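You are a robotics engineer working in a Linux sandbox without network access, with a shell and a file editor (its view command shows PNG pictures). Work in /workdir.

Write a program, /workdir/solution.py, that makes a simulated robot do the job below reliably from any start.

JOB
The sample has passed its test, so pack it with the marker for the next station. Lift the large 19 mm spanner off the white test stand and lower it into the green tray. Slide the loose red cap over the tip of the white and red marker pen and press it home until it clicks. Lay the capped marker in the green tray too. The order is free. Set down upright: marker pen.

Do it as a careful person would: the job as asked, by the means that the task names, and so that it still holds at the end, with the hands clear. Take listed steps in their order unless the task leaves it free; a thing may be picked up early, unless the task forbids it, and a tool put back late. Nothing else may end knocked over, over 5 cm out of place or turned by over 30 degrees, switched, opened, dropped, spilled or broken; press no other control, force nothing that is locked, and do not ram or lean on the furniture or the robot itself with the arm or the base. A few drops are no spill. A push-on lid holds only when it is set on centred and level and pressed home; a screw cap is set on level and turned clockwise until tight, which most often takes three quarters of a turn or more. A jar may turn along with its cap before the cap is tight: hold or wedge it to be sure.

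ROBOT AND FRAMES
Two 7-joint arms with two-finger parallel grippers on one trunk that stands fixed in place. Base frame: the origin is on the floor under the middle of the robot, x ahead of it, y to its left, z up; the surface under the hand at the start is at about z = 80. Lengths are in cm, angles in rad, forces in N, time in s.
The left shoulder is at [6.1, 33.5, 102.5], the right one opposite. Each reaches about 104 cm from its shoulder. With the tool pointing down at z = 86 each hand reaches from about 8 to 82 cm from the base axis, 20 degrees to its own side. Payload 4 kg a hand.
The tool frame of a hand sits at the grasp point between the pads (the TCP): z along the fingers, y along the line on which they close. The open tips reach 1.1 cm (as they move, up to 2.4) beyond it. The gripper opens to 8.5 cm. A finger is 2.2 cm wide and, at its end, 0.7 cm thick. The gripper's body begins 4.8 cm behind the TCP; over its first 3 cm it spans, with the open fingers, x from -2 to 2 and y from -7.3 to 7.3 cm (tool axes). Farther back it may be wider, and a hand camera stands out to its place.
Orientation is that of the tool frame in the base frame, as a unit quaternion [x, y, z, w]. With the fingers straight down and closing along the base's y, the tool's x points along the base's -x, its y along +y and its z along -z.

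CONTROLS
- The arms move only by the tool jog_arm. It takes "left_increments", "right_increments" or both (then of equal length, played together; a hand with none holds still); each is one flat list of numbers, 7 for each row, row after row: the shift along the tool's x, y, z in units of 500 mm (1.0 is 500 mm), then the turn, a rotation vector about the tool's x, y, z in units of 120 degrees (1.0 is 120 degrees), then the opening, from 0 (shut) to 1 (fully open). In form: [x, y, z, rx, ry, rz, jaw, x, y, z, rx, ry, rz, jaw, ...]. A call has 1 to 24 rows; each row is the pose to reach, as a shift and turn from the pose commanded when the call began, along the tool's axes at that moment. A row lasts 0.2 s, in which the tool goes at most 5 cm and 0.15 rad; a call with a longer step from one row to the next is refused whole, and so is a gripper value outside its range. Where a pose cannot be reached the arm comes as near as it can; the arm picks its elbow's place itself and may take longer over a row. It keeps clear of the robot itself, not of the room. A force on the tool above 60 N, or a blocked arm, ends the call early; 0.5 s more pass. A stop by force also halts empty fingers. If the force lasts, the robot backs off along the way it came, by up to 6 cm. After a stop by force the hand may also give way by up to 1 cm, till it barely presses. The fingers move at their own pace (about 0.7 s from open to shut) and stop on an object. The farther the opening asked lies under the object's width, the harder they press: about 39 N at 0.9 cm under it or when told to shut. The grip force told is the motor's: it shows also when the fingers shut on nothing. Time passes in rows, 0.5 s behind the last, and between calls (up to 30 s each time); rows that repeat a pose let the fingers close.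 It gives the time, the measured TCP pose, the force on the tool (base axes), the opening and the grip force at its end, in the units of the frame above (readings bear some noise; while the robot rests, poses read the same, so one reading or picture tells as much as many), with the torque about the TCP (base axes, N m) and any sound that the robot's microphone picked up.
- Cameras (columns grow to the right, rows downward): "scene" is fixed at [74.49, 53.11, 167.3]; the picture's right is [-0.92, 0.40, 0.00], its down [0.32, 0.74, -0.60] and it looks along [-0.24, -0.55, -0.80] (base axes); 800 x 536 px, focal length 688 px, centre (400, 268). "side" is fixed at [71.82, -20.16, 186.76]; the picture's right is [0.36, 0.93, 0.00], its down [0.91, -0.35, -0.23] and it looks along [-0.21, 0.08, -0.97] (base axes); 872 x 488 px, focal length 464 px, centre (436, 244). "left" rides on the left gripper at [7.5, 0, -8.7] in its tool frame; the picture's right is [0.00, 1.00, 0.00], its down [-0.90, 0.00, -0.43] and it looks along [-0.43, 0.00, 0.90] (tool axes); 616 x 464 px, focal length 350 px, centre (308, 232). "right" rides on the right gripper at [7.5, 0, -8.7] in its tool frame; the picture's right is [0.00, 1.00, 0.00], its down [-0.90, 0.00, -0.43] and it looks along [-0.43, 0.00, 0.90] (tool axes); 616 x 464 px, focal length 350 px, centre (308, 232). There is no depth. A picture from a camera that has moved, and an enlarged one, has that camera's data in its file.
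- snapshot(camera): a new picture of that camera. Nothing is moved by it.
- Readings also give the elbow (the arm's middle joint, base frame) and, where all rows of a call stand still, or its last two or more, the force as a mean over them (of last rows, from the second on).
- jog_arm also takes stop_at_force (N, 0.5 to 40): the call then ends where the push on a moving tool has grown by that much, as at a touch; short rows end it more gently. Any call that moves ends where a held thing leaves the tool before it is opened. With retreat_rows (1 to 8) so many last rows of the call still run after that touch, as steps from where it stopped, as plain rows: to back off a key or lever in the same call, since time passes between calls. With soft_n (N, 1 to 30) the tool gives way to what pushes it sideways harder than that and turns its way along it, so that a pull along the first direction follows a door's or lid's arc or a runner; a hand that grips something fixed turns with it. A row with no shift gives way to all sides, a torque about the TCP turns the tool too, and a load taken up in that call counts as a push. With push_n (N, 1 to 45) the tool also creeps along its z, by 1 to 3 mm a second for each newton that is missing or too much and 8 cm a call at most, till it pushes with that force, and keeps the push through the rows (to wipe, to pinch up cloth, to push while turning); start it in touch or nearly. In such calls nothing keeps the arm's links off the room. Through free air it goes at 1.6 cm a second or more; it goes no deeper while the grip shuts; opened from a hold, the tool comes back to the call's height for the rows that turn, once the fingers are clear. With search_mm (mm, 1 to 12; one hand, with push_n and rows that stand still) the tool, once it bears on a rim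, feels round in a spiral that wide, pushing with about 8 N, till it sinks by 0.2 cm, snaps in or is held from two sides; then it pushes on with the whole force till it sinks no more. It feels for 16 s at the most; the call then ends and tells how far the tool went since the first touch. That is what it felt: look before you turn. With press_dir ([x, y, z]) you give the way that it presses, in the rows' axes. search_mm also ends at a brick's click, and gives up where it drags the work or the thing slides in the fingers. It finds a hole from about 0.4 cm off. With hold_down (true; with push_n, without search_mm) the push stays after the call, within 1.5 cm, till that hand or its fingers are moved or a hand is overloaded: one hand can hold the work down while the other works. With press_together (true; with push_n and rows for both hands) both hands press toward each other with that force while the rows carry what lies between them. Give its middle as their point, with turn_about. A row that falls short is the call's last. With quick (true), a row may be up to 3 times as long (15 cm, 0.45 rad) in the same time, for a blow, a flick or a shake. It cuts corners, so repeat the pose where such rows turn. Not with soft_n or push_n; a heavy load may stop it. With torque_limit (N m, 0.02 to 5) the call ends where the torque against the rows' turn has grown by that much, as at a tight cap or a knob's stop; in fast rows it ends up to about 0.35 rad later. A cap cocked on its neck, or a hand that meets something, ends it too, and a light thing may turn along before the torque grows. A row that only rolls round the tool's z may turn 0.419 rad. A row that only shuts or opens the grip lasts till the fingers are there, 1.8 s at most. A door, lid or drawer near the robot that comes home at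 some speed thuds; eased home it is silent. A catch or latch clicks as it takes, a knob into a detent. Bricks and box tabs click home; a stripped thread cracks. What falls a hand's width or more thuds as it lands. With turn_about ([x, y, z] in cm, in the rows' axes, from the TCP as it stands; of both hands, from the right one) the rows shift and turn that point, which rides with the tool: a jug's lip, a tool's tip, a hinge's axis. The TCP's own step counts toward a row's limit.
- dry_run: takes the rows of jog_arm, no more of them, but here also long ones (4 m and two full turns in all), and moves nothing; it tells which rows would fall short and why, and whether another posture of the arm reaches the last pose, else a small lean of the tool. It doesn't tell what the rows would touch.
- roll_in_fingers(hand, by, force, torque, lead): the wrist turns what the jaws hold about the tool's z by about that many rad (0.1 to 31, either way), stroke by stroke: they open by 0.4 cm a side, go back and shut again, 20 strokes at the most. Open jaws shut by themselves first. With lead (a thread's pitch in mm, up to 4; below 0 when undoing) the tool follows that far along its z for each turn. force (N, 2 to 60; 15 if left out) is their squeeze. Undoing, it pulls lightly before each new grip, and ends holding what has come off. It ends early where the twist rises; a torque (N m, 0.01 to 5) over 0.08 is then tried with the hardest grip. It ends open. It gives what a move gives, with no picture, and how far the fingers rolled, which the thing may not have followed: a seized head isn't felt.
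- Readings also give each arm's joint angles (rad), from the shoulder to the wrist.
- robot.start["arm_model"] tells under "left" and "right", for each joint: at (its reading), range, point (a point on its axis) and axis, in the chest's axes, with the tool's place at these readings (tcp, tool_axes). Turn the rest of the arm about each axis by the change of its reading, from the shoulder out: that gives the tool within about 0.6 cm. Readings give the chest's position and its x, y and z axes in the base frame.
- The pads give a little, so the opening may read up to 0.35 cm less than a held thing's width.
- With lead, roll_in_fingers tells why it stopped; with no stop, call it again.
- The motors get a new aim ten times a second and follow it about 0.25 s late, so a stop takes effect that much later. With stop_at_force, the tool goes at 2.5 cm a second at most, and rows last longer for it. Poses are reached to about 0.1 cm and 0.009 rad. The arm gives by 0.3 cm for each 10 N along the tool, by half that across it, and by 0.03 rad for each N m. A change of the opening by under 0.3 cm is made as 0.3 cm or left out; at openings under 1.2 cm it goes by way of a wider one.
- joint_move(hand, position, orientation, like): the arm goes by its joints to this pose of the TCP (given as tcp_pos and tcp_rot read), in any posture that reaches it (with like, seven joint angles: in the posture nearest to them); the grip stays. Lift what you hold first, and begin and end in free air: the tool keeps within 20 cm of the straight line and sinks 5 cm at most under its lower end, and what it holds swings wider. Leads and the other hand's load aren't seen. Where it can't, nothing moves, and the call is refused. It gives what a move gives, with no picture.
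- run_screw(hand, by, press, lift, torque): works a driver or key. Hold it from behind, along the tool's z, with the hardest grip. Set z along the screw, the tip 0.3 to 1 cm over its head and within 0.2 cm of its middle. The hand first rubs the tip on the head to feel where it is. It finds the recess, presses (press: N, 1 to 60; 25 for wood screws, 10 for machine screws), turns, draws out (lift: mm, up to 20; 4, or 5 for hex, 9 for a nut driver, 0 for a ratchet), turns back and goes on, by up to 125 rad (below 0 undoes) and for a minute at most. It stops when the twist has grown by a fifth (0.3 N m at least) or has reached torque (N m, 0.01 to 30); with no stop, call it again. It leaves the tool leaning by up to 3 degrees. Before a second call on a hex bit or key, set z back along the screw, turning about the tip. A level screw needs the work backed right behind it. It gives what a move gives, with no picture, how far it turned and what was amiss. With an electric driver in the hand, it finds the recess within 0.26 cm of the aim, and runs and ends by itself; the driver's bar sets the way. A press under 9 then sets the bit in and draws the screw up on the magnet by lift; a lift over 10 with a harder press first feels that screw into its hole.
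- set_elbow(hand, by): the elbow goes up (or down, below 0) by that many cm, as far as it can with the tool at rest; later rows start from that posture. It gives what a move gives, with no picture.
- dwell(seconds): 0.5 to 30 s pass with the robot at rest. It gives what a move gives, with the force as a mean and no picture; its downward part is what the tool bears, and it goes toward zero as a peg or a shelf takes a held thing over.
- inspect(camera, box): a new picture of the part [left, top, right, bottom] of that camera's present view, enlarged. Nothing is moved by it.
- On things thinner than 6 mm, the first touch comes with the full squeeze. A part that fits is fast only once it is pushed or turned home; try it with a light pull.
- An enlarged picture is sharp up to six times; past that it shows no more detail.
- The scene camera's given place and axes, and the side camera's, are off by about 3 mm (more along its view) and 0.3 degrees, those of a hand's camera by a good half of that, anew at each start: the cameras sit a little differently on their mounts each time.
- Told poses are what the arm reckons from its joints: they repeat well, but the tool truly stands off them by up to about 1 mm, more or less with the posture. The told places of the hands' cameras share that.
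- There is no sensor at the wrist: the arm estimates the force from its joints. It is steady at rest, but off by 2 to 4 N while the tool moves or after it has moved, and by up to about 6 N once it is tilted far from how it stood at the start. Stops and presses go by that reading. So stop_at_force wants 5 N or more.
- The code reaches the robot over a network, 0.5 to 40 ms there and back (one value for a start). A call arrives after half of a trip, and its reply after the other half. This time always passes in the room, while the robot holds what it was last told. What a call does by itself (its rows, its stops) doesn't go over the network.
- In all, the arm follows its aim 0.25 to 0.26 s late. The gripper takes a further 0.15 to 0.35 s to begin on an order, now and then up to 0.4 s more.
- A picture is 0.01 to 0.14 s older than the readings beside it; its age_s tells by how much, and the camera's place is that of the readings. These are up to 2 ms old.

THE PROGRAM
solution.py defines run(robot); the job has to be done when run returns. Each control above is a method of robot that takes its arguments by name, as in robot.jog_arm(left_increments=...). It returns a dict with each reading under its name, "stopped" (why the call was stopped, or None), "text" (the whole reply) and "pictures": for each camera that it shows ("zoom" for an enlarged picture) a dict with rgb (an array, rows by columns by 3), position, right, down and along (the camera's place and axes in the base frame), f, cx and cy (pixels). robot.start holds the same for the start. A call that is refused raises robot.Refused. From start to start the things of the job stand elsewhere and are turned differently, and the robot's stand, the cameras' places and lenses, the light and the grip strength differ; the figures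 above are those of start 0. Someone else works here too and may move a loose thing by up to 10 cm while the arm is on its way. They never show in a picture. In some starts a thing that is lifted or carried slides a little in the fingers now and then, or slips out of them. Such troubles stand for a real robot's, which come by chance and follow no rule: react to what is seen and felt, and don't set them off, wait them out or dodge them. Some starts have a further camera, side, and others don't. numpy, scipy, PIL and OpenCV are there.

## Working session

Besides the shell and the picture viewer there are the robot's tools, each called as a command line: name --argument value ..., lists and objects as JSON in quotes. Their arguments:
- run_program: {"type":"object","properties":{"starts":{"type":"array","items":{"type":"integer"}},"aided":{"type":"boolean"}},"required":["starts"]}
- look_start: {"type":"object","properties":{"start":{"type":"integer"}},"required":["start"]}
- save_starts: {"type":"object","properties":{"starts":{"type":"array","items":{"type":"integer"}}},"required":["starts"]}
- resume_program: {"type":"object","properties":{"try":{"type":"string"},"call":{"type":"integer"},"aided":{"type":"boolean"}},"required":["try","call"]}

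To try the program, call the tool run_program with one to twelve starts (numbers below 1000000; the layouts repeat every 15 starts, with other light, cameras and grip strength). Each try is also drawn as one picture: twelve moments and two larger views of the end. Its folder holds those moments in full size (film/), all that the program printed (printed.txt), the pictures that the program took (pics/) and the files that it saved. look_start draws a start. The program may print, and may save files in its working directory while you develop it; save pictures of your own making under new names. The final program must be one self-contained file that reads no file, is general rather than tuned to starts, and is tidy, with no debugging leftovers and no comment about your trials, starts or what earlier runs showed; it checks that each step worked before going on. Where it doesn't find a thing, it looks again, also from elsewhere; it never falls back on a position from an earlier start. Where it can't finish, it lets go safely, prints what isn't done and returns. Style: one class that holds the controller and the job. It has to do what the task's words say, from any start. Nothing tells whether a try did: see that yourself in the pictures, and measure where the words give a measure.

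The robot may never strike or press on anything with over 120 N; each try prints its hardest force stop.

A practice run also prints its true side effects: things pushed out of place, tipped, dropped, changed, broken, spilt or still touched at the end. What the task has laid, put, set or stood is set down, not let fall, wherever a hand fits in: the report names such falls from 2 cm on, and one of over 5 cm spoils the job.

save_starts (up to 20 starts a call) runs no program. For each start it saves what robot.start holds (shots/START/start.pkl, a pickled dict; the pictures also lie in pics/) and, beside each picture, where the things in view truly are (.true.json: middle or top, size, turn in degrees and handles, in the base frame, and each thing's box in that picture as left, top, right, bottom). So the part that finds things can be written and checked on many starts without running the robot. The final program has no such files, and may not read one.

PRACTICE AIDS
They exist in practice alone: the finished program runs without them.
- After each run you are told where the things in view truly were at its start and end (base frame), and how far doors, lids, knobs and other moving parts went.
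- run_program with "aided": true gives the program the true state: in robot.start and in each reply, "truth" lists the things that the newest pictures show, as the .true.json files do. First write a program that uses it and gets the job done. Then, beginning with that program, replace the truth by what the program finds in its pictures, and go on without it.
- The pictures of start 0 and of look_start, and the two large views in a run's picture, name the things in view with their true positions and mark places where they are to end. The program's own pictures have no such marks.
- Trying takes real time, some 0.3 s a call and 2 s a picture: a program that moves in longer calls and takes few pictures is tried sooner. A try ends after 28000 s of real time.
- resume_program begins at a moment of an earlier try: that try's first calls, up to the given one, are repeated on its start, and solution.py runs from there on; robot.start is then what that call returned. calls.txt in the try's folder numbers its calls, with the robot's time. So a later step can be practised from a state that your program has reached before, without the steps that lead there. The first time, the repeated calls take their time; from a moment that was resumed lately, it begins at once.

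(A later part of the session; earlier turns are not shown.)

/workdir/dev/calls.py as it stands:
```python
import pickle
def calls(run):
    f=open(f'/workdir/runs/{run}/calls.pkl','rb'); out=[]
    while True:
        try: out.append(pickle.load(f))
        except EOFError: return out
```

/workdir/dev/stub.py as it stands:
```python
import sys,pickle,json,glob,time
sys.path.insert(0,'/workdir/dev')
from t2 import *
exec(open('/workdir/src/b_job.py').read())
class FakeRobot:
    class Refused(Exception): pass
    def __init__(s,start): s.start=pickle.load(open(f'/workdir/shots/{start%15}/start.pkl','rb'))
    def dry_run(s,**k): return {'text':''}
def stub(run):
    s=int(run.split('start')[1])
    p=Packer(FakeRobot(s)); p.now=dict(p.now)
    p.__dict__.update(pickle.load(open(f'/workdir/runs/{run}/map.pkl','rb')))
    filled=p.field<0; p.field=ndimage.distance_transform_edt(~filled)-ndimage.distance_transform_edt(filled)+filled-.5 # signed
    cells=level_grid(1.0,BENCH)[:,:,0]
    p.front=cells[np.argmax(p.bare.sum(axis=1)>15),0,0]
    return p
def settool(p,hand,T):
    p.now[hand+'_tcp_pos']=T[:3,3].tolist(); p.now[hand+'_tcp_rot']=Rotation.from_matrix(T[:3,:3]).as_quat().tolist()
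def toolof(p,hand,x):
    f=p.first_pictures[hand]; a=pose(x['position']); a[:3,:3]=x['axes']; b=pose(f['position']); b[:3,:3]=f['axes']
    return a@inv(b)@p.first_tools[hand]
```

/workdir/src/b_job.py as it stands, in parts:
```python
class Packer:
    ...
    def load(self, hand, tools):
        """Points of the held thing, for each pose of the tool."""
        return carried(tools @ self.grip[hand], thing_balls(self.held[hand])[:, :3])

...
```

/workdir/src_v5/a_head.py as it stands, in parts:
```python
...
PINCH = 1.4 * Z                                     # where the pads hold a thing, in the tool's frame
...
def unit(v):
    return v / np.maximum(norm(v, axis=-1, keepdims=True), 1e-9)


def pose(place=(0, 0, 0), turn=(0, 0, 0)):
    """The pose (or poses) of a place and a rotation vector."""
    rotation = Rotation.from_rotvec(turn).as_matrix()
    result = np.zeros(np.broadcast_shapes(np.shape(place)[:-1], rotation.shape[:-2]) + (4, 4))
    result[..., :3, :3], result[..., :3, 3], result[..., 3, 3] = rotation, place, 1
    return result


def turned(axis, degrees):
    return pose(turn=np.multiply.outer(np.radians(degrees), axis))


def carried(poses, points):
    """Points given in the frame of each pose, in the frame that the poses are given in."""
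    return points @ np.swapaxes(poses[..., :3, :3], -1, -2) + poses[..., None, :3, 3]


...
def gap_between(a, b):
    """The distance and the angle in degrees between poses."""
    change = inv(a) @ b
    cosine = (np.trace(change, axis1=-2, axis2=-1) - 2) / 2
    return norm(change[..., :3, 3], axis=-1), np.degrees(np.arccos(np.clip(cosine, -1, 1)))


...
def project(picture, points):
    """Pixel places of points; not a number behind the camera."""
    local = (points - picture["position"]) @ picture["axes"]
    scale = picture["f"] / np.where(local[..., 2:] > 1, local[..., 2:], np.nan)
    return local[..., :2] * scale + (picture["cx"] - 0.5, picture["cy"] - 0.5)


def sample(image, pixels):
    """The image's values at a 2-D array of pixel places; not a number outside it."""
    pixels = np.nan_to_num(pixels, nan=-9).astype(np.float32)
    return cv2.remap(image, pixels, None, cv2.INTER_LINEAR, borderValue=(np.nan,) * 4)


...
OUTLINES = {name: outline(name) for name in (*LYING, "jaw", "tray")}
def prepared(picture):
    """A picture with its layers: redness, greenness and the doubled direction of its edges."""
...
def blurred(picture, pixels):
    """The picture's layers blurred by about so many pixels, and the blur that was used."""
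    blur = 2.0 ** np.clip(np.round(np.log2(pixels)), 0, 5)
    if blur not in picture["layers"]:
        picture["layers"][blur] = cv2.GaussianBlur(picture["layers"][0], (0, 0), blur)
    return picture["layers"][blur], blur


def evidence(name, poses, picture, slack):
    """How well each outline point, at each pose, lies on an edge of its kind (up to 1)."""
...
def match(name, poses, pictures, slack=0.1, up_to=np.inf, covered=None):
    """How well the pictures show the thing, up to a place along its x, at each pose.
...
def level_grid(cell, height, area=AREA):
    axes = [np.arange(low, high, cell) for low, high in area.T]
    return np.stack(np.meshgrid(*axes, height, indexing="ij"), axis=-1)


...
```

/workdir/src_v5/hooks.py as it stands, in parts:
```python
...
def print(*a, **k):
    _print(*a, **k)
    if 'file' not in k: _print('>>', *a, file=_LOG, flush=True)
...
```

View /workdir/dev/m.png

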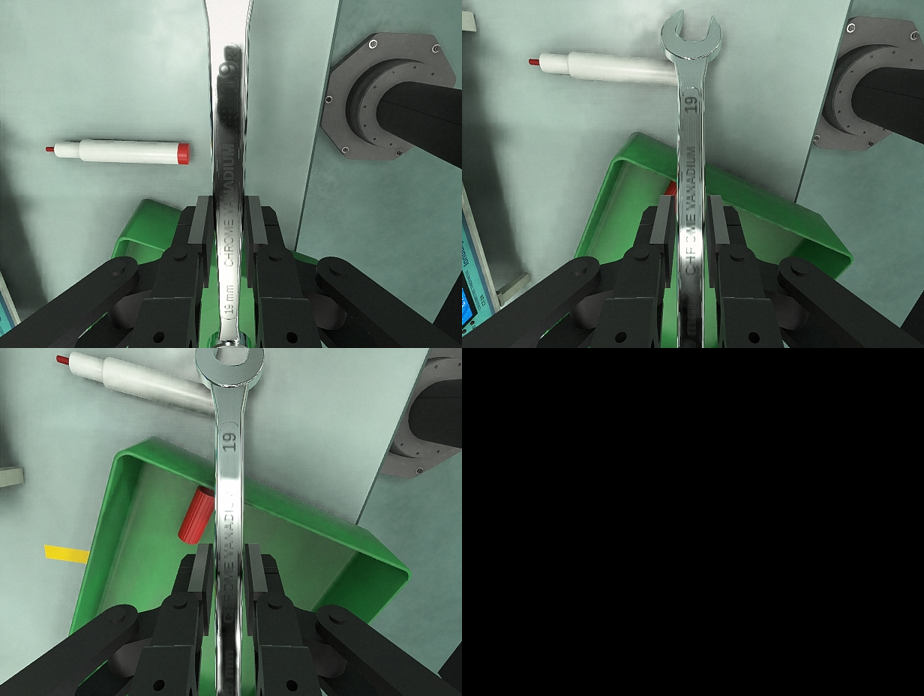

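```bash
cd /workdir/dev; cat > t17.py <<'E'
# scores of big-swing hypotheses against the known grip
from stub import *
from multiprocessing import Pool
from PIL import Image
D=pickle.load(open('inhand.pkl','rb'))
def pic(f):
    c=json.load(open(f[:-3]+'json')); return {**{k:np.array(v) if isinstance(v,list) else v for k,v in c.items()},'rgb':np.array(Image.open(f).convert('RGB'))}
p0=stub('042_start321'); p0.first_pictures['left']=prepared(pic('/workdir/runs/042_start321/pics/000_left.png'))
import calls as C
r=C.calls('042_start321')
st=pickle.load(open('/workdir/shots/6/start.pkl','rb'))
E_=[]
mount=None
for n,tilt in((157,0),(159,3),(162,3),(164,44),(166,42),(168,41),(170,34)):
    x=pic(f'/workdir/runs/043_start321/pics/{n}_left.png'); X_=prepared(x)
    cam=pose(x['position']); cam[:3,:3]=X_['axes']
    if mount is None:
        c=[c for c in r if c[0]==132][0][3]; mount=inv(cam)@pose(c['left_tcp_pos'],Rotation.from_quat(c['left_tcp_rot']).as_rotvec())
    E_.append(dict(hand='left',tool=cam@mount,grip=pose((.54,0,2.0))@turned(X,180),pics=[x],tilt=tilt))
pickle.dump(E_,open('swing.pkl','wb'))
D=E_+D
def case(i):
    d=D[i]; h=d['hand']; pics=[prepared(x) for x in d['pics'] if norm(x['position']-d['tool'][:3,3])<13]
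    if not pics: return None
    guess=d['tool']@d['grip']; across=d['tool'][:3,1]
    pads=guess@pose(carried(inv(d['grip']),PINCH[None])[0,0]*X); pads[:3,1:3]=np.column_stack([across,np.cross(pads[:3,0],across)])
    t=time.process_time()
    piv,sl,dp=np.array(list(product(range(-60,61,4),np.arange(-3,3.1,.5),(-.5,0,.5)))).T
    G=pads@pose(np.outer(dp,Z))@turned(Y,piv)@pose(np.outer(sl,X))@inv(pads)@guess
    s=match('spanner',G,pics,0.15); t=time.process_time()-t
    near=abs(piv)<=12; far=abs(piv)>=24
    k=np.where(far,s,-1).argmax()
    return i,len(E_)>i,d['tilt'],round(float(s[near].max()),2),round(float(s[k]),2),int(piv[k]),float(sl[k]),round(float(d['grip'][0,3]),1),round(t,2)
if __name__=='__main__':
    with Pool(4) as pool: R=[r for r in pool.map(case,range(len(D))) if r]
    for r in R[:7]: print(r)
    print(len(R)); 
    for r in sorted(R[7:],key=lambda r:-(r[4]-r[3]))[:12]: print(r)
    print(np.percentile([r[3] for r in R[7:]],[0,5,25,50,75]))
E
OMP_NUM_THREADS=1 python3 t17.py
```

```text
(0, True, 0, 0.16, 0.11, -44, 3.0, 0.5, 0.04)
(1, True, 3, 0.18, 0.13, -44, 3.0, 0.5, 0.03)
(2, True, 3, 0.18, 0.13, -44, 3.0, 0.5, 0.03)
(3, True, 44, 0.13, 0.24, -48, 1.0, 0.5, 0.03)
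(4, True, 42, 0.14, 0.25, -48, 1.5, 0.5, 0.03)
(5, True, 41, 0.15, 0.22, -48, 1.5, 0.5, 0.03)
(6, True, 34, 0.18, 0.26, -40, 1.5, 0.5, 0.03)
129
(123, False, 0.0, 0.14, 0.21, -40, 3.0, 0.0, 0.03)
(126, False, 32.0, 0.14, 0.21, -40, 3.0, 0.0, 0.04)
(29, False, 1.0, 0.18, 0.24, -40, 2.5, -0.1, 0.03)
(61, False, 3.0, 0.15, 0.21, -40, 3.0, -0.1, 0.04)
(124, False, 0.0, 0.16, 0.22, -40, 3.0, 0.0, 0.03)
(31, False, 1.0, 0.16, 0.21, -40, 2.5, 0.0, 0.03)
(51, False, 3.0, 0.18, 0.22, -40, 2.5, -0.1, 0.04)
(116, False, 0.0, 0.15, 0.19, -40, 3.0, -0.0, 0.03)
(117, False, 16.0, 0.15, 0.19, -40, 3.0, -0.1, 0.03)
(120, False, 26.0, 0.15, 0.19, -36, 2.0, -0.1, 0.04)
(125, False, 0.0, 0.18, 0.22, -40, 3.0, 0.0, 0.03)
(42, False, 27.0, 0.05, 0.09, -52, 3.0, 0.9, 0.03)
[0.05 0.14 0.16 0.2  0.27]
```

```bash
cd /workdir/dev; cat > t18.py <<'E'
exec(open('t17.py').read().split('def case')[0])
def case(i):
    d=D[i]; h=d['hand']; pics=[prepared(x) for x in d['pics'] if norm(x['position']-d['tool'][:3,3])<13]
    if not pics: return None
    tool,grip=d['tool'],d['grip']
    piv,sl,sd=np.array(list(product(range(-60,61,4),np.arange(-3,3.1,.5),(-.08,0,.08)))).T
    g=pose(PINCH+np.outer(sd,Y))@turned(Y,piv)@pose(-PINCH)@grip@pose(np.outer(sl,X))
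    e=evidence('spanner',tool@g,pics[0],float(sys.argv[1]))
    vis=np.isfinite(e)&(carried(g,OUTLINES['spanner'][0])[...,0]>1.5)
    s=np.where(vis,e,0).sum(axis=1)/(vis.sum(axis=1)+float(sys.argv[2]))
    near=abs(piv)<=12; far=abs(piv)>=24
    k=np.where(far,s,-1).argmax()
    return i,d['tilt'],round(float(s[near].max()),2),round(float(s[k]),2),int(piv[k]),float(sl[k]),round(float(d['grip'][0,3]),1),int(piv[s.argmax()])
if __name__=='__main__':
    with Pool(4) as pool: R=[r for r in pool.map(case,range(len(D))) if r]
    for r in R[:7]: print(r)
    print(len(R)); 
    for r in sorted(R[7:],key=lambda r:-(r[3]-r[2]))[:9]: print(r)
    print(np.percentile([r[2] for r in R[7:]],[0,5,25,50,75]))
E
OMP_NUM_THREADS=1 python3 t18.py 0.04 6; OMP_NUM_THREADS=1 python3 t18.py 0.08 6
```

```text
(0, 0, 0.31, 0.3, -28, 2.5, 0.5, -16)
(1, 3, 0.41, 0.33, -24, 2.0, 0.5, -4)
(2, 3, 0.39, 0.31, -28, 2.5, 0.5, 0)
(3, 44, 0.18, 0.3, -44, 1.0, 0.5, -44)
(4, 42, 0.19, 0.32, -40, 0.5, 0.5, -40)
(5, 41, 0.2, 0.32, -44, 1.5, 0.5, -44)
(6, 34, 0.29, 0.36, -40, 2.0, 0.5, -40)
129
(42, 27.0, 0.05, 0.24, 48, -1.5, 0.9, 48)
(107, 0.0, 0.19, 0.31, -24, 2.5, 0.5, -24)
(32, 0.0, 0.2, 0.3, 48, -3.0, -4.0, 48)
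(60, 74.0, 0.31, 0.38, -28, 3.0, -0.1, -28)
(97, 1.0, 0.19, 0.26, 60, -2.0, -3.5, 60)
(58, 1.0, 0.17, 0.24, -24, 3.0, 0.0, -24)
(50, 1.0, 0.28, 0.35, 48, -3.0, -3.8, 48)
(100, 0.0, 0.27, 0.33, 56, -3.0, -4.0, 56)
(30, 0.0, 0.32, 0.37, 56, -2.5, -3.9, 56)
[0.05   0.2105 0.32   0.39   0.45  ]
(0, 0, 0.35, 0.32, -24, 1.5, 0.5, 4)
(1, 3, 0.43, 0.35, -24, 2.0, 0.5, 0)
(2, 3, 0.42, 0.34, -28, 2.5, 0.5, 0)
(3, 44, 0.21, 0.35, -44, 1.0, 0.5, -44)
(4, 42, 0.24, 0.36, -40, 0.5, 0.5, -40)
(5, 41, 0.24, 0.35, -44, 1.5, 0.5, -44)
(6, 34, 0.32, 0.42, -24, 1.5, 0.5, -24)
129
(42, 27.0, 0.06, 0.27, 48, -1.5, 0.9, 48)
(32, 0.0, 0.22, 0.36, 48, -3.0, -4.0, 48)
(50, 1.0, 0.32, 0.39, 48, -3.0, -3.8, 48)
(107, 0.0, 0.24, 0.31, -24, 2.5, 0.5, -24)
(58, 1.0, 0.22, 0.28, -24, 3.0, 0.0, -24)
(60, 74.0, 0.36, 0.42, -24, 2.0, -0.1, -24)
(97, 1.0, 0.24, 0.28, 60, -2.0, -3.5, 60)
(102, 0.0, 0.35, 0.39, -24, 2.0, -0.0, -24)
(100, 0.0, 0.32, 0.36, 56, -3.0, -4.0, 56)
[0.06   0.2405 0.36   0.43   0.49  ]
```

```bash
cd /workdir/dev
cat > t19.py <<'E'
exec(open('t17.py').read().split('def case')[0])
def likeness(a,b,grip,ta,tb,blur):
    grid=carried(grip,level_grid(0.05,0,np.array([[-13,-1.3],[13,1.3]]))[:,:,0])
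    pixels=project(a,carried(ta,grid)); pixels[grid[...,0]<2]=np.nan
    e=[np.nan_to_num(sample(blurred(p,blur)[0] if blur else p['layers'][0],pixels)[...,2:]).reshape(-1,2) for p in(a,b)]
    o=[]
    for f in (lambda v:v, lambda v:v-v[v.any(axis=1)].mean(axis=0)*v.any(axis=1)[:,None]):
        u,v=[f(x).ravel() for x in e]; o.append(round(float(unit(u)@unit(v)),2))
    return o
own=lambda d:[x for x in d['pics'] if norm(x['position']-d['tool'][:3,3])<13 and x['rgb'].shape[:2]==(464,616) and x['f']<450]
print(D[10].keys())
for i in range(len(D)-1):
    a,b=D[i],D[i+1]
    if i==6 or a['hand']!=b['hand'] or not own(a) or not own(b) or abs(own(a)[0]['f']-own(b)[0]['f'])>1e-6 or (i>6 and gap_between(a['grip'],b['grip'])[0]>1): continue
    A_,B_=prepared(own(a)[0]),prepared(own(b)[0])
    if i<6 or i%3==0: print(i,a['tilt'],b['tilt'],np.round(gap_between(a['tool'],b['tool'])),*[likeness(A_,B_,a['grip'],a['tool'],b['tool'],k) for k in(0,2)])
E
OMP_NUM_THREADS=1 python3 t19.py
```

```text
dict_keys(['run', 'n', 'hand', 'tool', 'grip', 'pics', 'centre', 'yaw', 'tilt'])
0 0 3 [6. 0.] [0.49, 0.42] [0.86, 0.81]
1 3 3 [5. 2.] [0.84, 0.81] [0.95, 0.93]
2 3 44 [7. 2.] [0.23, 0.16] [0.49, 0.39]
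3 44 42 [8. 3.] [0.45, 0.42] [0.72, 0.69]
4 42 41 [7. 2.] [0.68, 0.66] [0.88, 0.86]
5 41 34 [2. 1.] [0.38, 0.34] [0.61, 0.56]
48 1.0 0.0 [0. 1.] [1.0, 1.0] [1.0, 1.0]
60 74.0 3.0 [11. 90.] [0.42, 0.33] [0.78, 0.7]
69 2.0 0.0 [32. 46.] [0.48, 0.41] [0.79, 0.72]
72 0.0 70.0 [34. 95.] [0.47, 0.36] [0.77, 0.67]
75 180.0 110.0 [34. 91.] [0.47, 0.36] [0.79, 0.7]
93 0.0 4.0 [  7. 180.] [0.45, 0.43] [0.82, 0.81]
96 0.0 1.0 [28.  7.] [0.59, 0.58] [0.87, 0.86]
102 0.0 1.0 [32. 31.] [0.55, 0.49] [0.86, 0.82]
108 0.0 4.0 [25.  8.] [0.54, 0.53] [0.83, 0.82]
114 0.0 0.0 [3. 0.] [0.87, 0.85] [0.97, 0.96]
117 16.0 16.0 [3. 0.] [0.85, 0.84] [0.96, 0.95]
123 0.0 0.0 [3. 0.] [0.92, 0.91] [0.98, 0.97]
126 32.0 3.0 [ 5. 29.] [0.57, 0.5] [0.83, 0.78]
```

```bash
cd /workdir; ls; ls dev; cmp solution.py dev/final_c.py && echo same; wc src/*.py solution.py; cat dev/build.sh
```

```text
__pycache__
dev
pics
runs
shots
solution.py
src
src_v1
src_v2
src_v3
src_v4
src_v5
start0
arm.py
base.py
base2.py
build.sh
calls.py
ed.py
final_a.py
final_b.py
final_b_copy.py
final_c.py
four.py
inhand.pkl
inject.sh
m.png
m2.png
m_scene0.png
m_scene1.png
m_scene2.png
maps.py
mark.py
mont.py
per.py
pics.py
pl.py
post.py
post2.py
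slips.py
sp_test.py
stub.py
swing.pkl
t1.py
t10.py
t11.py
t12.py
t13.py
t14.py
t15.py
t15b.py
t16.py
t17.py
t18.py
t19.py
t2.py
t3.py
t4.py
t5.py
t6.py
t7.py
t8.py
t9.out
t9.py
t9sum.sh
tab.py
tri.py
same
   404   2814  20371 src/a_head.py
  1045   6439  55849 src/b_job.py
    74    671   5383 src/hooks.py
     6     34    323 src/x_117.py
     7     14    154 src/x_cap.py
    26    119   1088 src/x_drop.py
     7     19    176 src/x_flip.py
    22    132   1148 src/x_resume.py
    18    112    975 src/x_t.py
  1447   9228  76079 solution.py
  3056  19582 161546 total
#!/bin/sh
cd /workdir
cat src/a_head.py src/b_job.py > solution.py
[ "$1" = dev ] && cat src/hooks.py $2 >> solution.py
python3 -m py_compile solution.py && wc -l solution.py
```

```bash
cd /workdir; cat src/a_head.py
```

```text
"""Cap the marker and pack it, with the spanner, into the green tray.

Lengths are in cm. A pose is a 4 x 4 matrix. A thing's x axis is its long one: toward
the marker's tip, the cap's closed end or the spanner's open jaw. The capped marker is
called the pen.
"""
from contextlib import suppress
from itertools import product

import cv2
import numpy as np
from numpy.linalg import inv, norm
from scipy import fft, ndimage
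from scipy.spatial.distance import cdist
from scipy.spatial.transform import Rotation

X, Y, Z = np.eye(3)
BENCH = 80.0
AREA = np.array([[30.0, -65.0], [100.0, 75.0]])     # the part of the room that is searched
RIGHTMOST = -59                                     # the hands stay to the left of this y
CLUTTER = 11                                        # how tall unknown things are taken to be
MARGIN = 1.5                                        # room that is kept round a moving hand
SIDE = {"left": 1, "right": -1}
OTHER = {"left": "right", "right": "left"}
OPEN = 8.5
PINCH = 1.4 * Z                                     # where the pads hold a thing, in the tool's frame
UPPER_ARM, FOREARM, HAND = 42.1, 31.4, 31.0
PLAIN_POSTURE = [0, 0.4, 0, 1.3, 0, 1.4, 0]         # joint angles with the elbow up and nothing wound
BARRED = 1000                                       # the cost of what can't be done
STANDOFF = 12                                       # from how far a hand closes in on a thing
# Lookouts for the left camera (mirrored for the right one): its place and what it looks at.
POSTS = [((63, 12, BENCH + 42), (68, 13)), ((64, 42, BENCH + 38), (70, 48)),
         ((58, 5, BENCH + 34), (58, 0)), ((54, 8, BENCH + 36), (58, -25))]
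PARKING = ((60, 41, BENCH + 40), (61, 34))

RED, GREEN, PLAIN = range(3)                        # what an outline encloses
# Round things as cylinders along x: from, to, radius, colour.
BARREL = [(-5.9, -5.1, 0.9, RED), (-5.1, 2.8, 0.9, PLAIN)]
ROUND = {
    "marker": BARREL + [(2.8, 4.9, 0.65, PLAIN), (4.9, 5.9, 0.2, RED)],
    "pen": BARREL + [(2.9, 7.3, 0.9, RED)],
    "cap": [(-2.2, 2.2, 0.9, RED)],
}
CAP_AT_NIB, CAP_HOME = 8.1, 5.1                     # places of the cap along the marker
CAP_FRONT = -0.6                                    # up to here the cap sticks out of the fingers
LYING = {"marker": 0.9, "pen": 0.9, "cap": 0.9, "spanner": 0.5}     # height of the long axis
# How lying things are gripped: the places along them, the best place, the best lean in
# degrees, and the costs of having the camera toward +x and toward -x.
LYING_GRASPS = {"marker": (np.arange(-4.5, 1.6, 0.5), 0.5, 0, (0, 1)), "cap": ([0.3, 0.6], 0.6, 35, (3, 0)),
                "pen": (np.arange(1, 6), 5, 35, (0, 0.5)), "spanner": (np.arange(-7, 6, 0.5), 0, 0, (0, 0))}
TRAY = np.array([13.5, 10.0, 6.0])                  # half length, half width, height
TRAY_WALL, TRAY_FLOOR = 0.3, 0.4
PLATE_TOP, PAD_TOP, PAD_RADIUS = 83.8, 85.15, 3.05  # the test stand's plate and its rubber pad
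# The test stand's measuring head and post, as balls, from the top of the pad.
STAND = np.array([(0, -1.6, 11, 1.6), (0, -1.9, 13, 1.9), (4.2, -1.3, 18.5, 3.8), (4.2, -1, 13, 2.5),
                  (8, 0, 13.5, 2.5), (12, 1.5, 13.5, 2.5), *((16, 2.8, z, 3) for z in range(7, 30, 4))])
BALANCE = 0.8                                       # where the spanner's weight bears on the pad
SEEN = {"marker": 0.14, "pen": 0.17, "cap": 0.27, "spanner": 0.15, "tray": 0.14}    # least match


def unit(v):
    return v / np.maximum(norm(v, axis=-1, keepdims=True), 1e-9)


def pose(place=(0, 0, 0), turn=(0, 0, 0)):
    """The pose (or poses) of a place and a rotation vector."""
    rotation = Rotation.from_rotvec(turn).as_matrix()
    result = np.zeros(np.broadcast_shapes(np.shape(place)[:-1], rotation.shape[:-2]) + (4, 4))
    result[..., :3, :3], result[..., :3, 3], result[..., 3, 3] = rotation, place, 1
    return result


def turned(axis, degrees):
    return pose(turn=np.multiply.outer(np.radians(degrees), axis))


def carried(poses, points):
    """Points given in the frame of each pose, in the frame that the poses are given in."""
    return points @ np.swapaxes(poses[..., :3, :3], -1, -2) + poses[..., None, :3, 3]


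def moved(change, balls):
    return np.column_stack([carried(change, balls[:, :3]), balls[:, 3]])


def raised(poses, height):
    return pose((0, 0, height)) @ poses


def backed(tools, distance):
    return tools @ pose((0, 0, -distance))


def gap_between(a, b):
    """The distance and the angle in degrees between poses."""
    change = inv(a) @ b
    cosine = (np.trace(change, axis1=-2, axis2=-1) - 2) / 2
    return norm(change[..., :3, 3], axis=-1), np.degrees(np.arccos(np.clip(cosine, -1, 1)))


def swing(start, end):
    """The shortest turn from one direction to another, as a rotation vector."""
    axis = np.cross(start, end)
    return unit(axis) * np.arctan2(norm(axis), start @ end)


def stands(thing):
    return thing[..., 2, 0] > 0.97


def propped(thing):
    return (abs(thing[..., 2, 0]) > 0.01) & ~stands(thing)


def hand_balls(opening):
    """The gripper, its camera and the wrist as balls (x, y, z, radius) in the tool's frame."""
    tip, half = finger_tip(opening), opening / 2
    finger = [(x, half + 0.35, tip - z, 0.45) for x in (-0.65, 0.65) for z in (0.45, 1.8, 3.2)]
    finger += [(0, half + 1.2, tip - 4.8, 1.4), (0, 3.2 + 0.6 * half, tip - 6.6, 1.4),
               (0, 4.8 + 0.25 * half, -6.5, 1.5), (0, 3.4, -8.5, 2.0), (6, 2.2, -15.5, 3.0)]
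    body = [(0, 0, -8.5, 3.6), (0, 0, -12, 3.9), (-4.2, 0, -9.2, 2.0), (-4.2, 0, -11.5, 2.0),
            (8, 0, -10, 2.4), *((0, 0, -z, 4.7) for z in range(16, 35, 4))]
    return np.vstack([finger, np.multiply(finger, (1, -1, 1, 1)), body])


def finger_tip(opening):
    return 2.4 - 1.3 * (opening / OPEN) ** 2


def thing_balls(name):
    if name == "spanner":
        return np.array([(*point[:2], 0, 0.35) for point in OUTLINES[name][0][::2]])
    start, end = ROUND[name][0][0], ROUND[name][-1][1]
    return np.array([(x, 0, 0, 0.9) for x in np.linspace(start + 0.9, end - 0.9, 7)])


def project(picture, points):
    """Pixel places of points; not a number behind the camera."""
    local = (points - picture["position"]) @ picture["axes"]
    scale = picture["f"] / np.where(local[..., 2:] > 1, local[..., 2:], np.nan)
    return local[..., :2] * scale + (picture["cx"] - 0.5, picture["cy"] - 0.5)


def sample(image, pixels):
    """The image's values at a 2-D array of pixel places; not a number outside it."""
    pixels = np.nan_to_num(pixels, nan=-9).astype(np.float32)
    return cv2.remap(image, pixels, None, cv2.INTER_LINEAR, borderValue=(np.nan,) * 4)


def in_view(picture, points):
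    pixels = project(picture, points)
    return ((pixels > 0) & (pixels < picture["rgb"].shape[1::-1])).all(axis=-1)


def outline(name):
    """Points, tangents, colours and part numbers along a thing's edges.

    The edges run anticlockwise round what they enclose, as seen from the thing's +z.
    Of the rims of a round thing, only the half on that side is given.
    """
    def arc(centre, first, second, start, end, count):
        angles = np.radians(np.linspace(start, end, count + 1))[:, None]
        return centre + first * np.cos(angles) + second * np.sin(angles)

    parts = []
    for start, end, radius, colour in ROUND.get(name, ()):
        edge = np.linspace((start, -radius, 0), (end, -radius, 0), 5 + int(2 * (end - start)))
        sides = [edge, edge[::-1] * (1, -1, 1)]
        rim = 0.94 * radius
        rims = [arc(s * X, rim * Z, way * rim * Y, -70, 70, 2 + int(7 * radius))
                for s, way in ((start, -1), (end, 1)) if colour == RED]
        groups = [[stroke] for stroke in sides + rims] if rims and end - start > 2 else [sides + rims]
        parts += [(colour, strokes) for strokes in groups]
    if name == "spanner":
        shaft = np.linspace((-9.5, 0.52, 0), (7, 0.78, 0), 21)
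        half = [shaft[:11], shaft[10:], arc(10.65 * X, 2 * X, 2 * Y, 55, 160, 10)]
        ring = [arc(-11.45 * X + 0.15 * Z, 1.43 * X, 1.43 * Y, a, a + 90, 5) for a in range(45, 360, 90)]
        root = arc(11.1 * X, X, Y, 115, 245, 7)
        parts = [(PLAIN, [stroke]) for stroke in (*half, *(h * (1, -1, 1) for h in half), *ring, root)]
    if name == "jaw":       # the spanner's open jaw is slanted, which tells its two faces apart
        flats = [np.linspace((0, y, 0), (1.7, y, 0), 8) for y in (-1.1, -0.95, -0.8, 0.8, 0.95, 1.1)]
        parts = [(PLAIN, [carried(pose(11 * X) @ turned(Z, -15), flat) for flat in flats])]
    if name == "tray":
        corners = np.array([(1, 1), (-1, 1), (-1, -1), (1, -1)]) * TRAY[:2]
        parts = [(GREEN, [np.linspace((*corners[i - 1], z), (*corners[i], z), 13) for z in (0, TRAY[2])])
                 for i in range(4)]
    rows = [((a + b) / 2, unit(b - a), colour, number)
            for number, (colour, strokes) in enumerate(parts)
            for stroke in strokes for a, b in zip(stroke, stroke[1:])]
    return [np.array(column) for column in zip(*rows)]


OUTLINES = {name: outline(name) for name in (*LYING, "jaw", "tray")}


def prepared(picture):
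    """A picture with its layers: redness, greenness and the doubled direction of its edges."""
    r, g, b = cv2.split(cv2.GaussianBlur(picture["rgb"].astype(np.float32), (0, 0), 0.7))
    shades = cv2.merge([np.log(r + g + b + 60), np.log((g + 20) / (r + 20))])
    shades -= cv2.GaussianBlur(shades, (0, 0), 2.5)
    slope = np.gradient(shades, axis=1) + 1j * np.gradient(shades, axis=0)
    power = (abs(slope) ** 2).sum(axis=-1).astype(np.float32)
    edges = (slope ** 2).sum(axis=-1) / (power / 2 + cv2.GaussianBlur(power, (0, 0), 2.5) + 0.015 ** 2)
    layers = np.dstack([np.clip(3.5 * (r - np.maximum(g, b)) / (r + 40) - 0.1, 0, 1),
                        np.clip(8 * (g - np.maximum(r, b)) / (g + 30) - 0.5, 0, 1),
                        edges.real, edges.imag]).astype(np.float32)
    axes = np.column_stack([picture[key] for key in ("right", "down", "along")])
    return dict(picture, layers={0: layers}, axes=axes)


def blurred(picture, pixels):
    """The picture's layers blurred by about so many pixels, and the blur that was used."""
    blur = 2.0 ** np.clip(np.round(np.log2(pixels)), 0, 5)
    if blur not in picture["layers"]:
        picture["layers"][blur] = cv2.GaussianBlur(picture["layers"][0], (0, 0), blur)
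    return picture["layers"][blur], blur


def evidence(name, poses, picture, slack):
    """How well each outline point, at each pose, lies on an edge of its kind (up to 1)."""
    points, tangents, colours, _ = OUTLINES[name]
    if name in ROUND:
        eye = carried(inv(poses), picture["position"][None])[:, 0]
        poses = poses @ pose(turn=np.outer(np.arctan2(-eye[:, 1], eye[:, 2]), X))
        # An end that faces the camera is bounded by the far half of its rim.
        first, last = ROUND[name][0][0], ROUND[name][-1][1]
        facing = np.isclose(points[:, 0], np.clip(eye[:, :1], first, last))
        mirror = np.where(facing[..., None], (1, 1, -1), 1)
        points, tangents = points * mirror, tangents * mirror
    pixels = project(picture, carried(poses, points))
    along = unit(project(picture, carried(poses, points + 0.1 * tangents)) - pixels)
    distance = np.median(norm(poses[:, :3, 3] - picture["position"], axis=1))
    layers, blur = blurred(picture, slack * picture["f"] / distance)
    across = along[..., ::-1] * (-1, 1)
    step = sample(layers, pixels - 1.5 * blur * across) - sample(layers, pixels + 1.5 * blur * across)
    edge = sample(layers, pixels)[..., 2:] @ (1, -1j) * (across @ (1, 1j)) ** 2
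    return np.choose(colours, (step[..., RED], step[..., GREEN], edge.real * blur ** 0.3))


def pooled(views):
    """The mean over the views that show a point, counting for less where they are few."""
    return np.nansum(views, axis=0) / (np.isfinite(views).sum(axis=0) + 0.5)


def combined(parts, weights=None):
    """One score from those of a thing's parts, which is high only where all are seen."""
    return np.exp(np.average(np.log(np.maximum(parts, 0) + 0.03), axis=0, weights=weights)) - 0.03


def match(name, poses, pictures, slack=0.1, up_to=np.inf, covered=None):
    """How well the pictures show the thing, up to a place along its x, at each pose.

    Some of its parts may lie outside the pictures or, but for a marker's tail, at covered points.
    """
    views = np.array([evidence(name, poses, picture, slack) for picture in pictures])
    points, _, _, parts = OUTLINES[name]
    if covered:
        views[:, covered(carried(poses, points)) & ((points[:, 0] > 0) | (name == "spanner"))] = np.nan
    used = points[:, 0] < up_to
    members = used & (parts == np.unique(parts[used])[:, None])
    members = members / members.sum(axis=1, keepdims=True)
    shown = members @ np.isfinite(views).any(axis=0).T + 1e-6
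    return combined(members @ pooled(views).T / shown, shown) * np.minimum(shown.mean(axis=0) / 0.6, 1) ** 2


def fit(name, guess, pictures, spread, slack=0.4, frame=None, **limits):
    """The pose near the guess that matches best.

    The spread is in cm along, and degrees about, the axes of the frame, or else of the guess.
    """
    def varied(draws):
        return frame @ pose(*np.hsplit(draws * spread, 2)) @ inv(frame) @ guess

    frame = guess if frame is None else frame
    random = np.random.default_rng(0)
    spread = np.array(spread) * np.repeat((1, np.pi / 180), 3)
    mean, cover = np.zeros(6), np.eye(6)
    for step in np.geomspace(slack, 0.05, 14):
        draws = np.clip(random.multivariate_normal(mean, cover, 160), -4, 4)
        scores = match(name, varied(draws), pictures, step, **limits)
        best = draws[np.argsort(0.0005 * (draws ** 2).sum(axis=1) - scores)[:20]]
        cover = 0.3 * cover + 0.7 * (best - mean).T @ (best - mean) / len(best)
        mean = best.mean(axis=0)
    return varied(mean)


def level_grid(cell, height, area=AREA):
    axes = [np.arange(low, high, cell) for low, high in area.T]
    return np.stack(np.meshgrid(*axes, height, indexing="ij"), axis=-1)


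def patches(pictures, colour, height, area):
    """Where the patches of a colour would be if they were at that height."""
    places = []
    for picture in pictures:
        mask = (picture["layers"][0][..., colour] > 0.5).astype(np.uint8)
        _, _, stats, centres = cv2.connectedComponentsWithStats(mask)
        for count, centre in zip(stats[1:, cv2.CC_STAT_AREA], centres[1:]):
            ray = picture["axes"] @ (*(centre + 0.5 - (picture["cx"], picture["cy"])), picture["f"])
            size = (height - picture["position"][2]) / ray[2]
            place = picture["position"] + size * ray
            sized = 0.15 < count * size ** 2 < 30 if colour == RED else count * size ** 2 > 60
            if (size > 0 and sized and (np.clip(place[:2], *area) == place[:2]).all()
                    and all(norm(place - known) > 0.4 for known in places)):
                places.append(place)
    return places


def spanner_guesses(pictures, height, area, cell=0.4):
    """The level poses at that height where the edges of all pictures best form a spanner."""
    grid = level_grid(cell, height, area)[:, :, 0]
    views = []
    for picture in pictures:
        pixels = project(picture, grid)
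        layers, _ = blurred(picture, 0.15 * picture["f"] / max(picture["position"][2] - height, 5))
        edges = sample(layers, pixels)[..., 2:] @ (1, 1j)
        normal = np.sqrt(edges).conj()
        slope = [(normal * (np.gradient(pixels, axis=i) @ (1, 1j))).real for i in (0, 1)]
        views.append(abs(edges) * np.exp(2j * np.arctan2(slope[1], slope[0])))
    size = [fft.next_fast_len(n) for n in grid.shape[:2]]
    spectrum = fft.fft2(pooled(views).astype(np.complex64), size)
    points, tangents, _, parts = OUTLINES["spanner"]
    headings = np.arange(0, 360, 3)
    scores = []
    for spin in np.exp(1j * np.radians(headings)):
        places = np.round(points @ (1, 1j, 0) * spin / cell)
        stencils = np.zeros((parts.max() + 1, *size), np.complex64)
        np.add.at(stencils, (parts, places.real.astype(int), places.imag.astype(int)),
                  -(tangents @ (1, 1j, 0) * spin) ** 2 / np.bincount(parts)[parts])
        scores.append(combined(fft.ifft2(spectrum * fft.fft2(stencils).conj()).real))
    scores = np.array(scores)[:, :len(grid), :grid.shape[1]]
    best = scores.max(axis=0)
    peaks = np.argwhere(best == ndimage.maximum_filter(best, 9))
    peaks = peaks[np.argsort(-best[tuple(peaks.T)])[:6]]
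    return [pose(grid[i, j]) @ turned(Z, headings[scores[:, i, j].argmax()]) for i, j in peaks]


def guesses(name, pictures, area):
    """Poses in the area at which the pictures may show the thing: level, propped up or upright."""
    if name == "tray":
        return [pose((*place[:2], BENCH)) @ turned(Z, heading) for heading in range(0, 180, 15)
                for place in patches(pictures, GREEN, BENCH + TRAY[2] / 2, area)]
    found = []
    if name == "spanner":
        leans = [pose(end * X) @ turned(Z, heading) @ turned(Y, np.sign(end) * rise) @ pose(-end * X)
                 for end, heading, rise in product((-12, 11.5), range(-6, 7, 3), range(6, 49, 6))]
        for floor in (BENCH, BENCH + 2, PLATE_TOP, PAD_TOP):
            for guess in spanner_guesses(pictures, floor + 0.6, area):
                found.extend(guess @ [np.eye(4), *leans])
        return found
    headings = turned(Z, np.arange(0, 360, 15 if name == "cap" else 5))
    first, last = ROUND[name][0][0], ROUND[name][-1][1]
    rises = range(-45, 61, 15) if name == "pen" else [0]
    for middle in [(start + end) / 2 for start, end, _, colour in ROUND[name] if colour == RED]:
        for floor, rise in [(PLATE_TOP, 0), (BENCH, 90), *((BENCH, rise) for rise in rises)]:
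            sine = np.sin(np.radians(rise))
            height = floor + LYING[name] * np.sqrt(1 - sine ** 2) + middle * sine - min(first * sine, last * sine)
            turns = headings[:1 if rise == 90 else None] @ turned(Y, -rise) @ pose(-middle * X)
            for place in patches(pictures, RED, height + 0.2, area):
                found.extend(pose(place) @ turns)
    return found


def hollowness(cap, picture):
    """How much darker the middle of the cap's end at -x is than its rim (0 for the closed end)."""
    radii = np.array([0.15, 0.3, 0.45, 0.8])[:, None, None]
    rings = radii * turned(X, np.arange(0, 360, 15))[:, :3, 2] + ROUND["cap"][0][0] * X
    red = sample(picture["rgb"][..., 0].astype(np.float32), project(picture, carried(cap, rings)))
    return 1 - np.percentile(red[:3], 25) / np.median(red[3])


def tray_pixels(picture, tray):
    """Which pixels show the tray."""
    corners = np.array(list(product((-1, 1), (-1, 1), (0, 1)))) * (TRAY + 0.5)
    pixels = project(picture, carried(tray, corners))
    hull = np.zeros(picture["rgb"].shape[:2], np.uint8)
    if np.isfinite(pixels).all():
        cv2.fillConvexPoly(hull, cv2.convexHull(pixels.astype(np.int32)), 1)
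    return (hull > 0) & (picture["layers"][0][..., GREEN] > 0.5)


def bare_pixels(picture, seeds):
    """Which pixels show the bare bench: those joined to the seeds by an even, like colour."""
    shades = np.log(cv2.GaussianBlur(picture["rgb"].astype(np.float32), (0, 0), 1.2) + 20)
    pixels = project(picture, seeds[None])
    seen = np.isfinite(sample(shades, pixels)[0, :, 0])
    if seen.sum() < 30:
        return np.zeros(shades.shape[:2], bool)
    at = tuple(np.round(pixels[0, seen]).astype(int).T[::-1])
    shades -= np.median(shades[at], axis=0)
    light = shades.mean(axis=-1)
    slope = np.hypot(*np.gradient(light - cv2.GaussianBlur(light, (0, 0), 4)))
    like = (norm(shades - light[..., None], axis=-1) < 0.06) & (light > -0.7) & (slope < 0.008)
    labels, _ = ndimage.label(ndimage.binary_opening(like, iterations=2))
    seeded = np.bincount(labels[at], minlength=labels.max() + 1) >= min(0.08 * seen.sum(), 25)
    return ndimage.binary_dilation(seeded[labels] & (labels > 0), iterations=2)


def seen_through(pictures, masks, points):
    """Whether at least two of the pictures have their mask behind each point of a grid."""
    rows = points.reshape(len(points), -1, 3)
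    votes = sum(sample(mask.astype(np.float32), project(picture, rows)) > 0.5
                for picture, mask in zip(pictures, masks))
    return votes.reshape(points.shape[:-1]) >= 2
```

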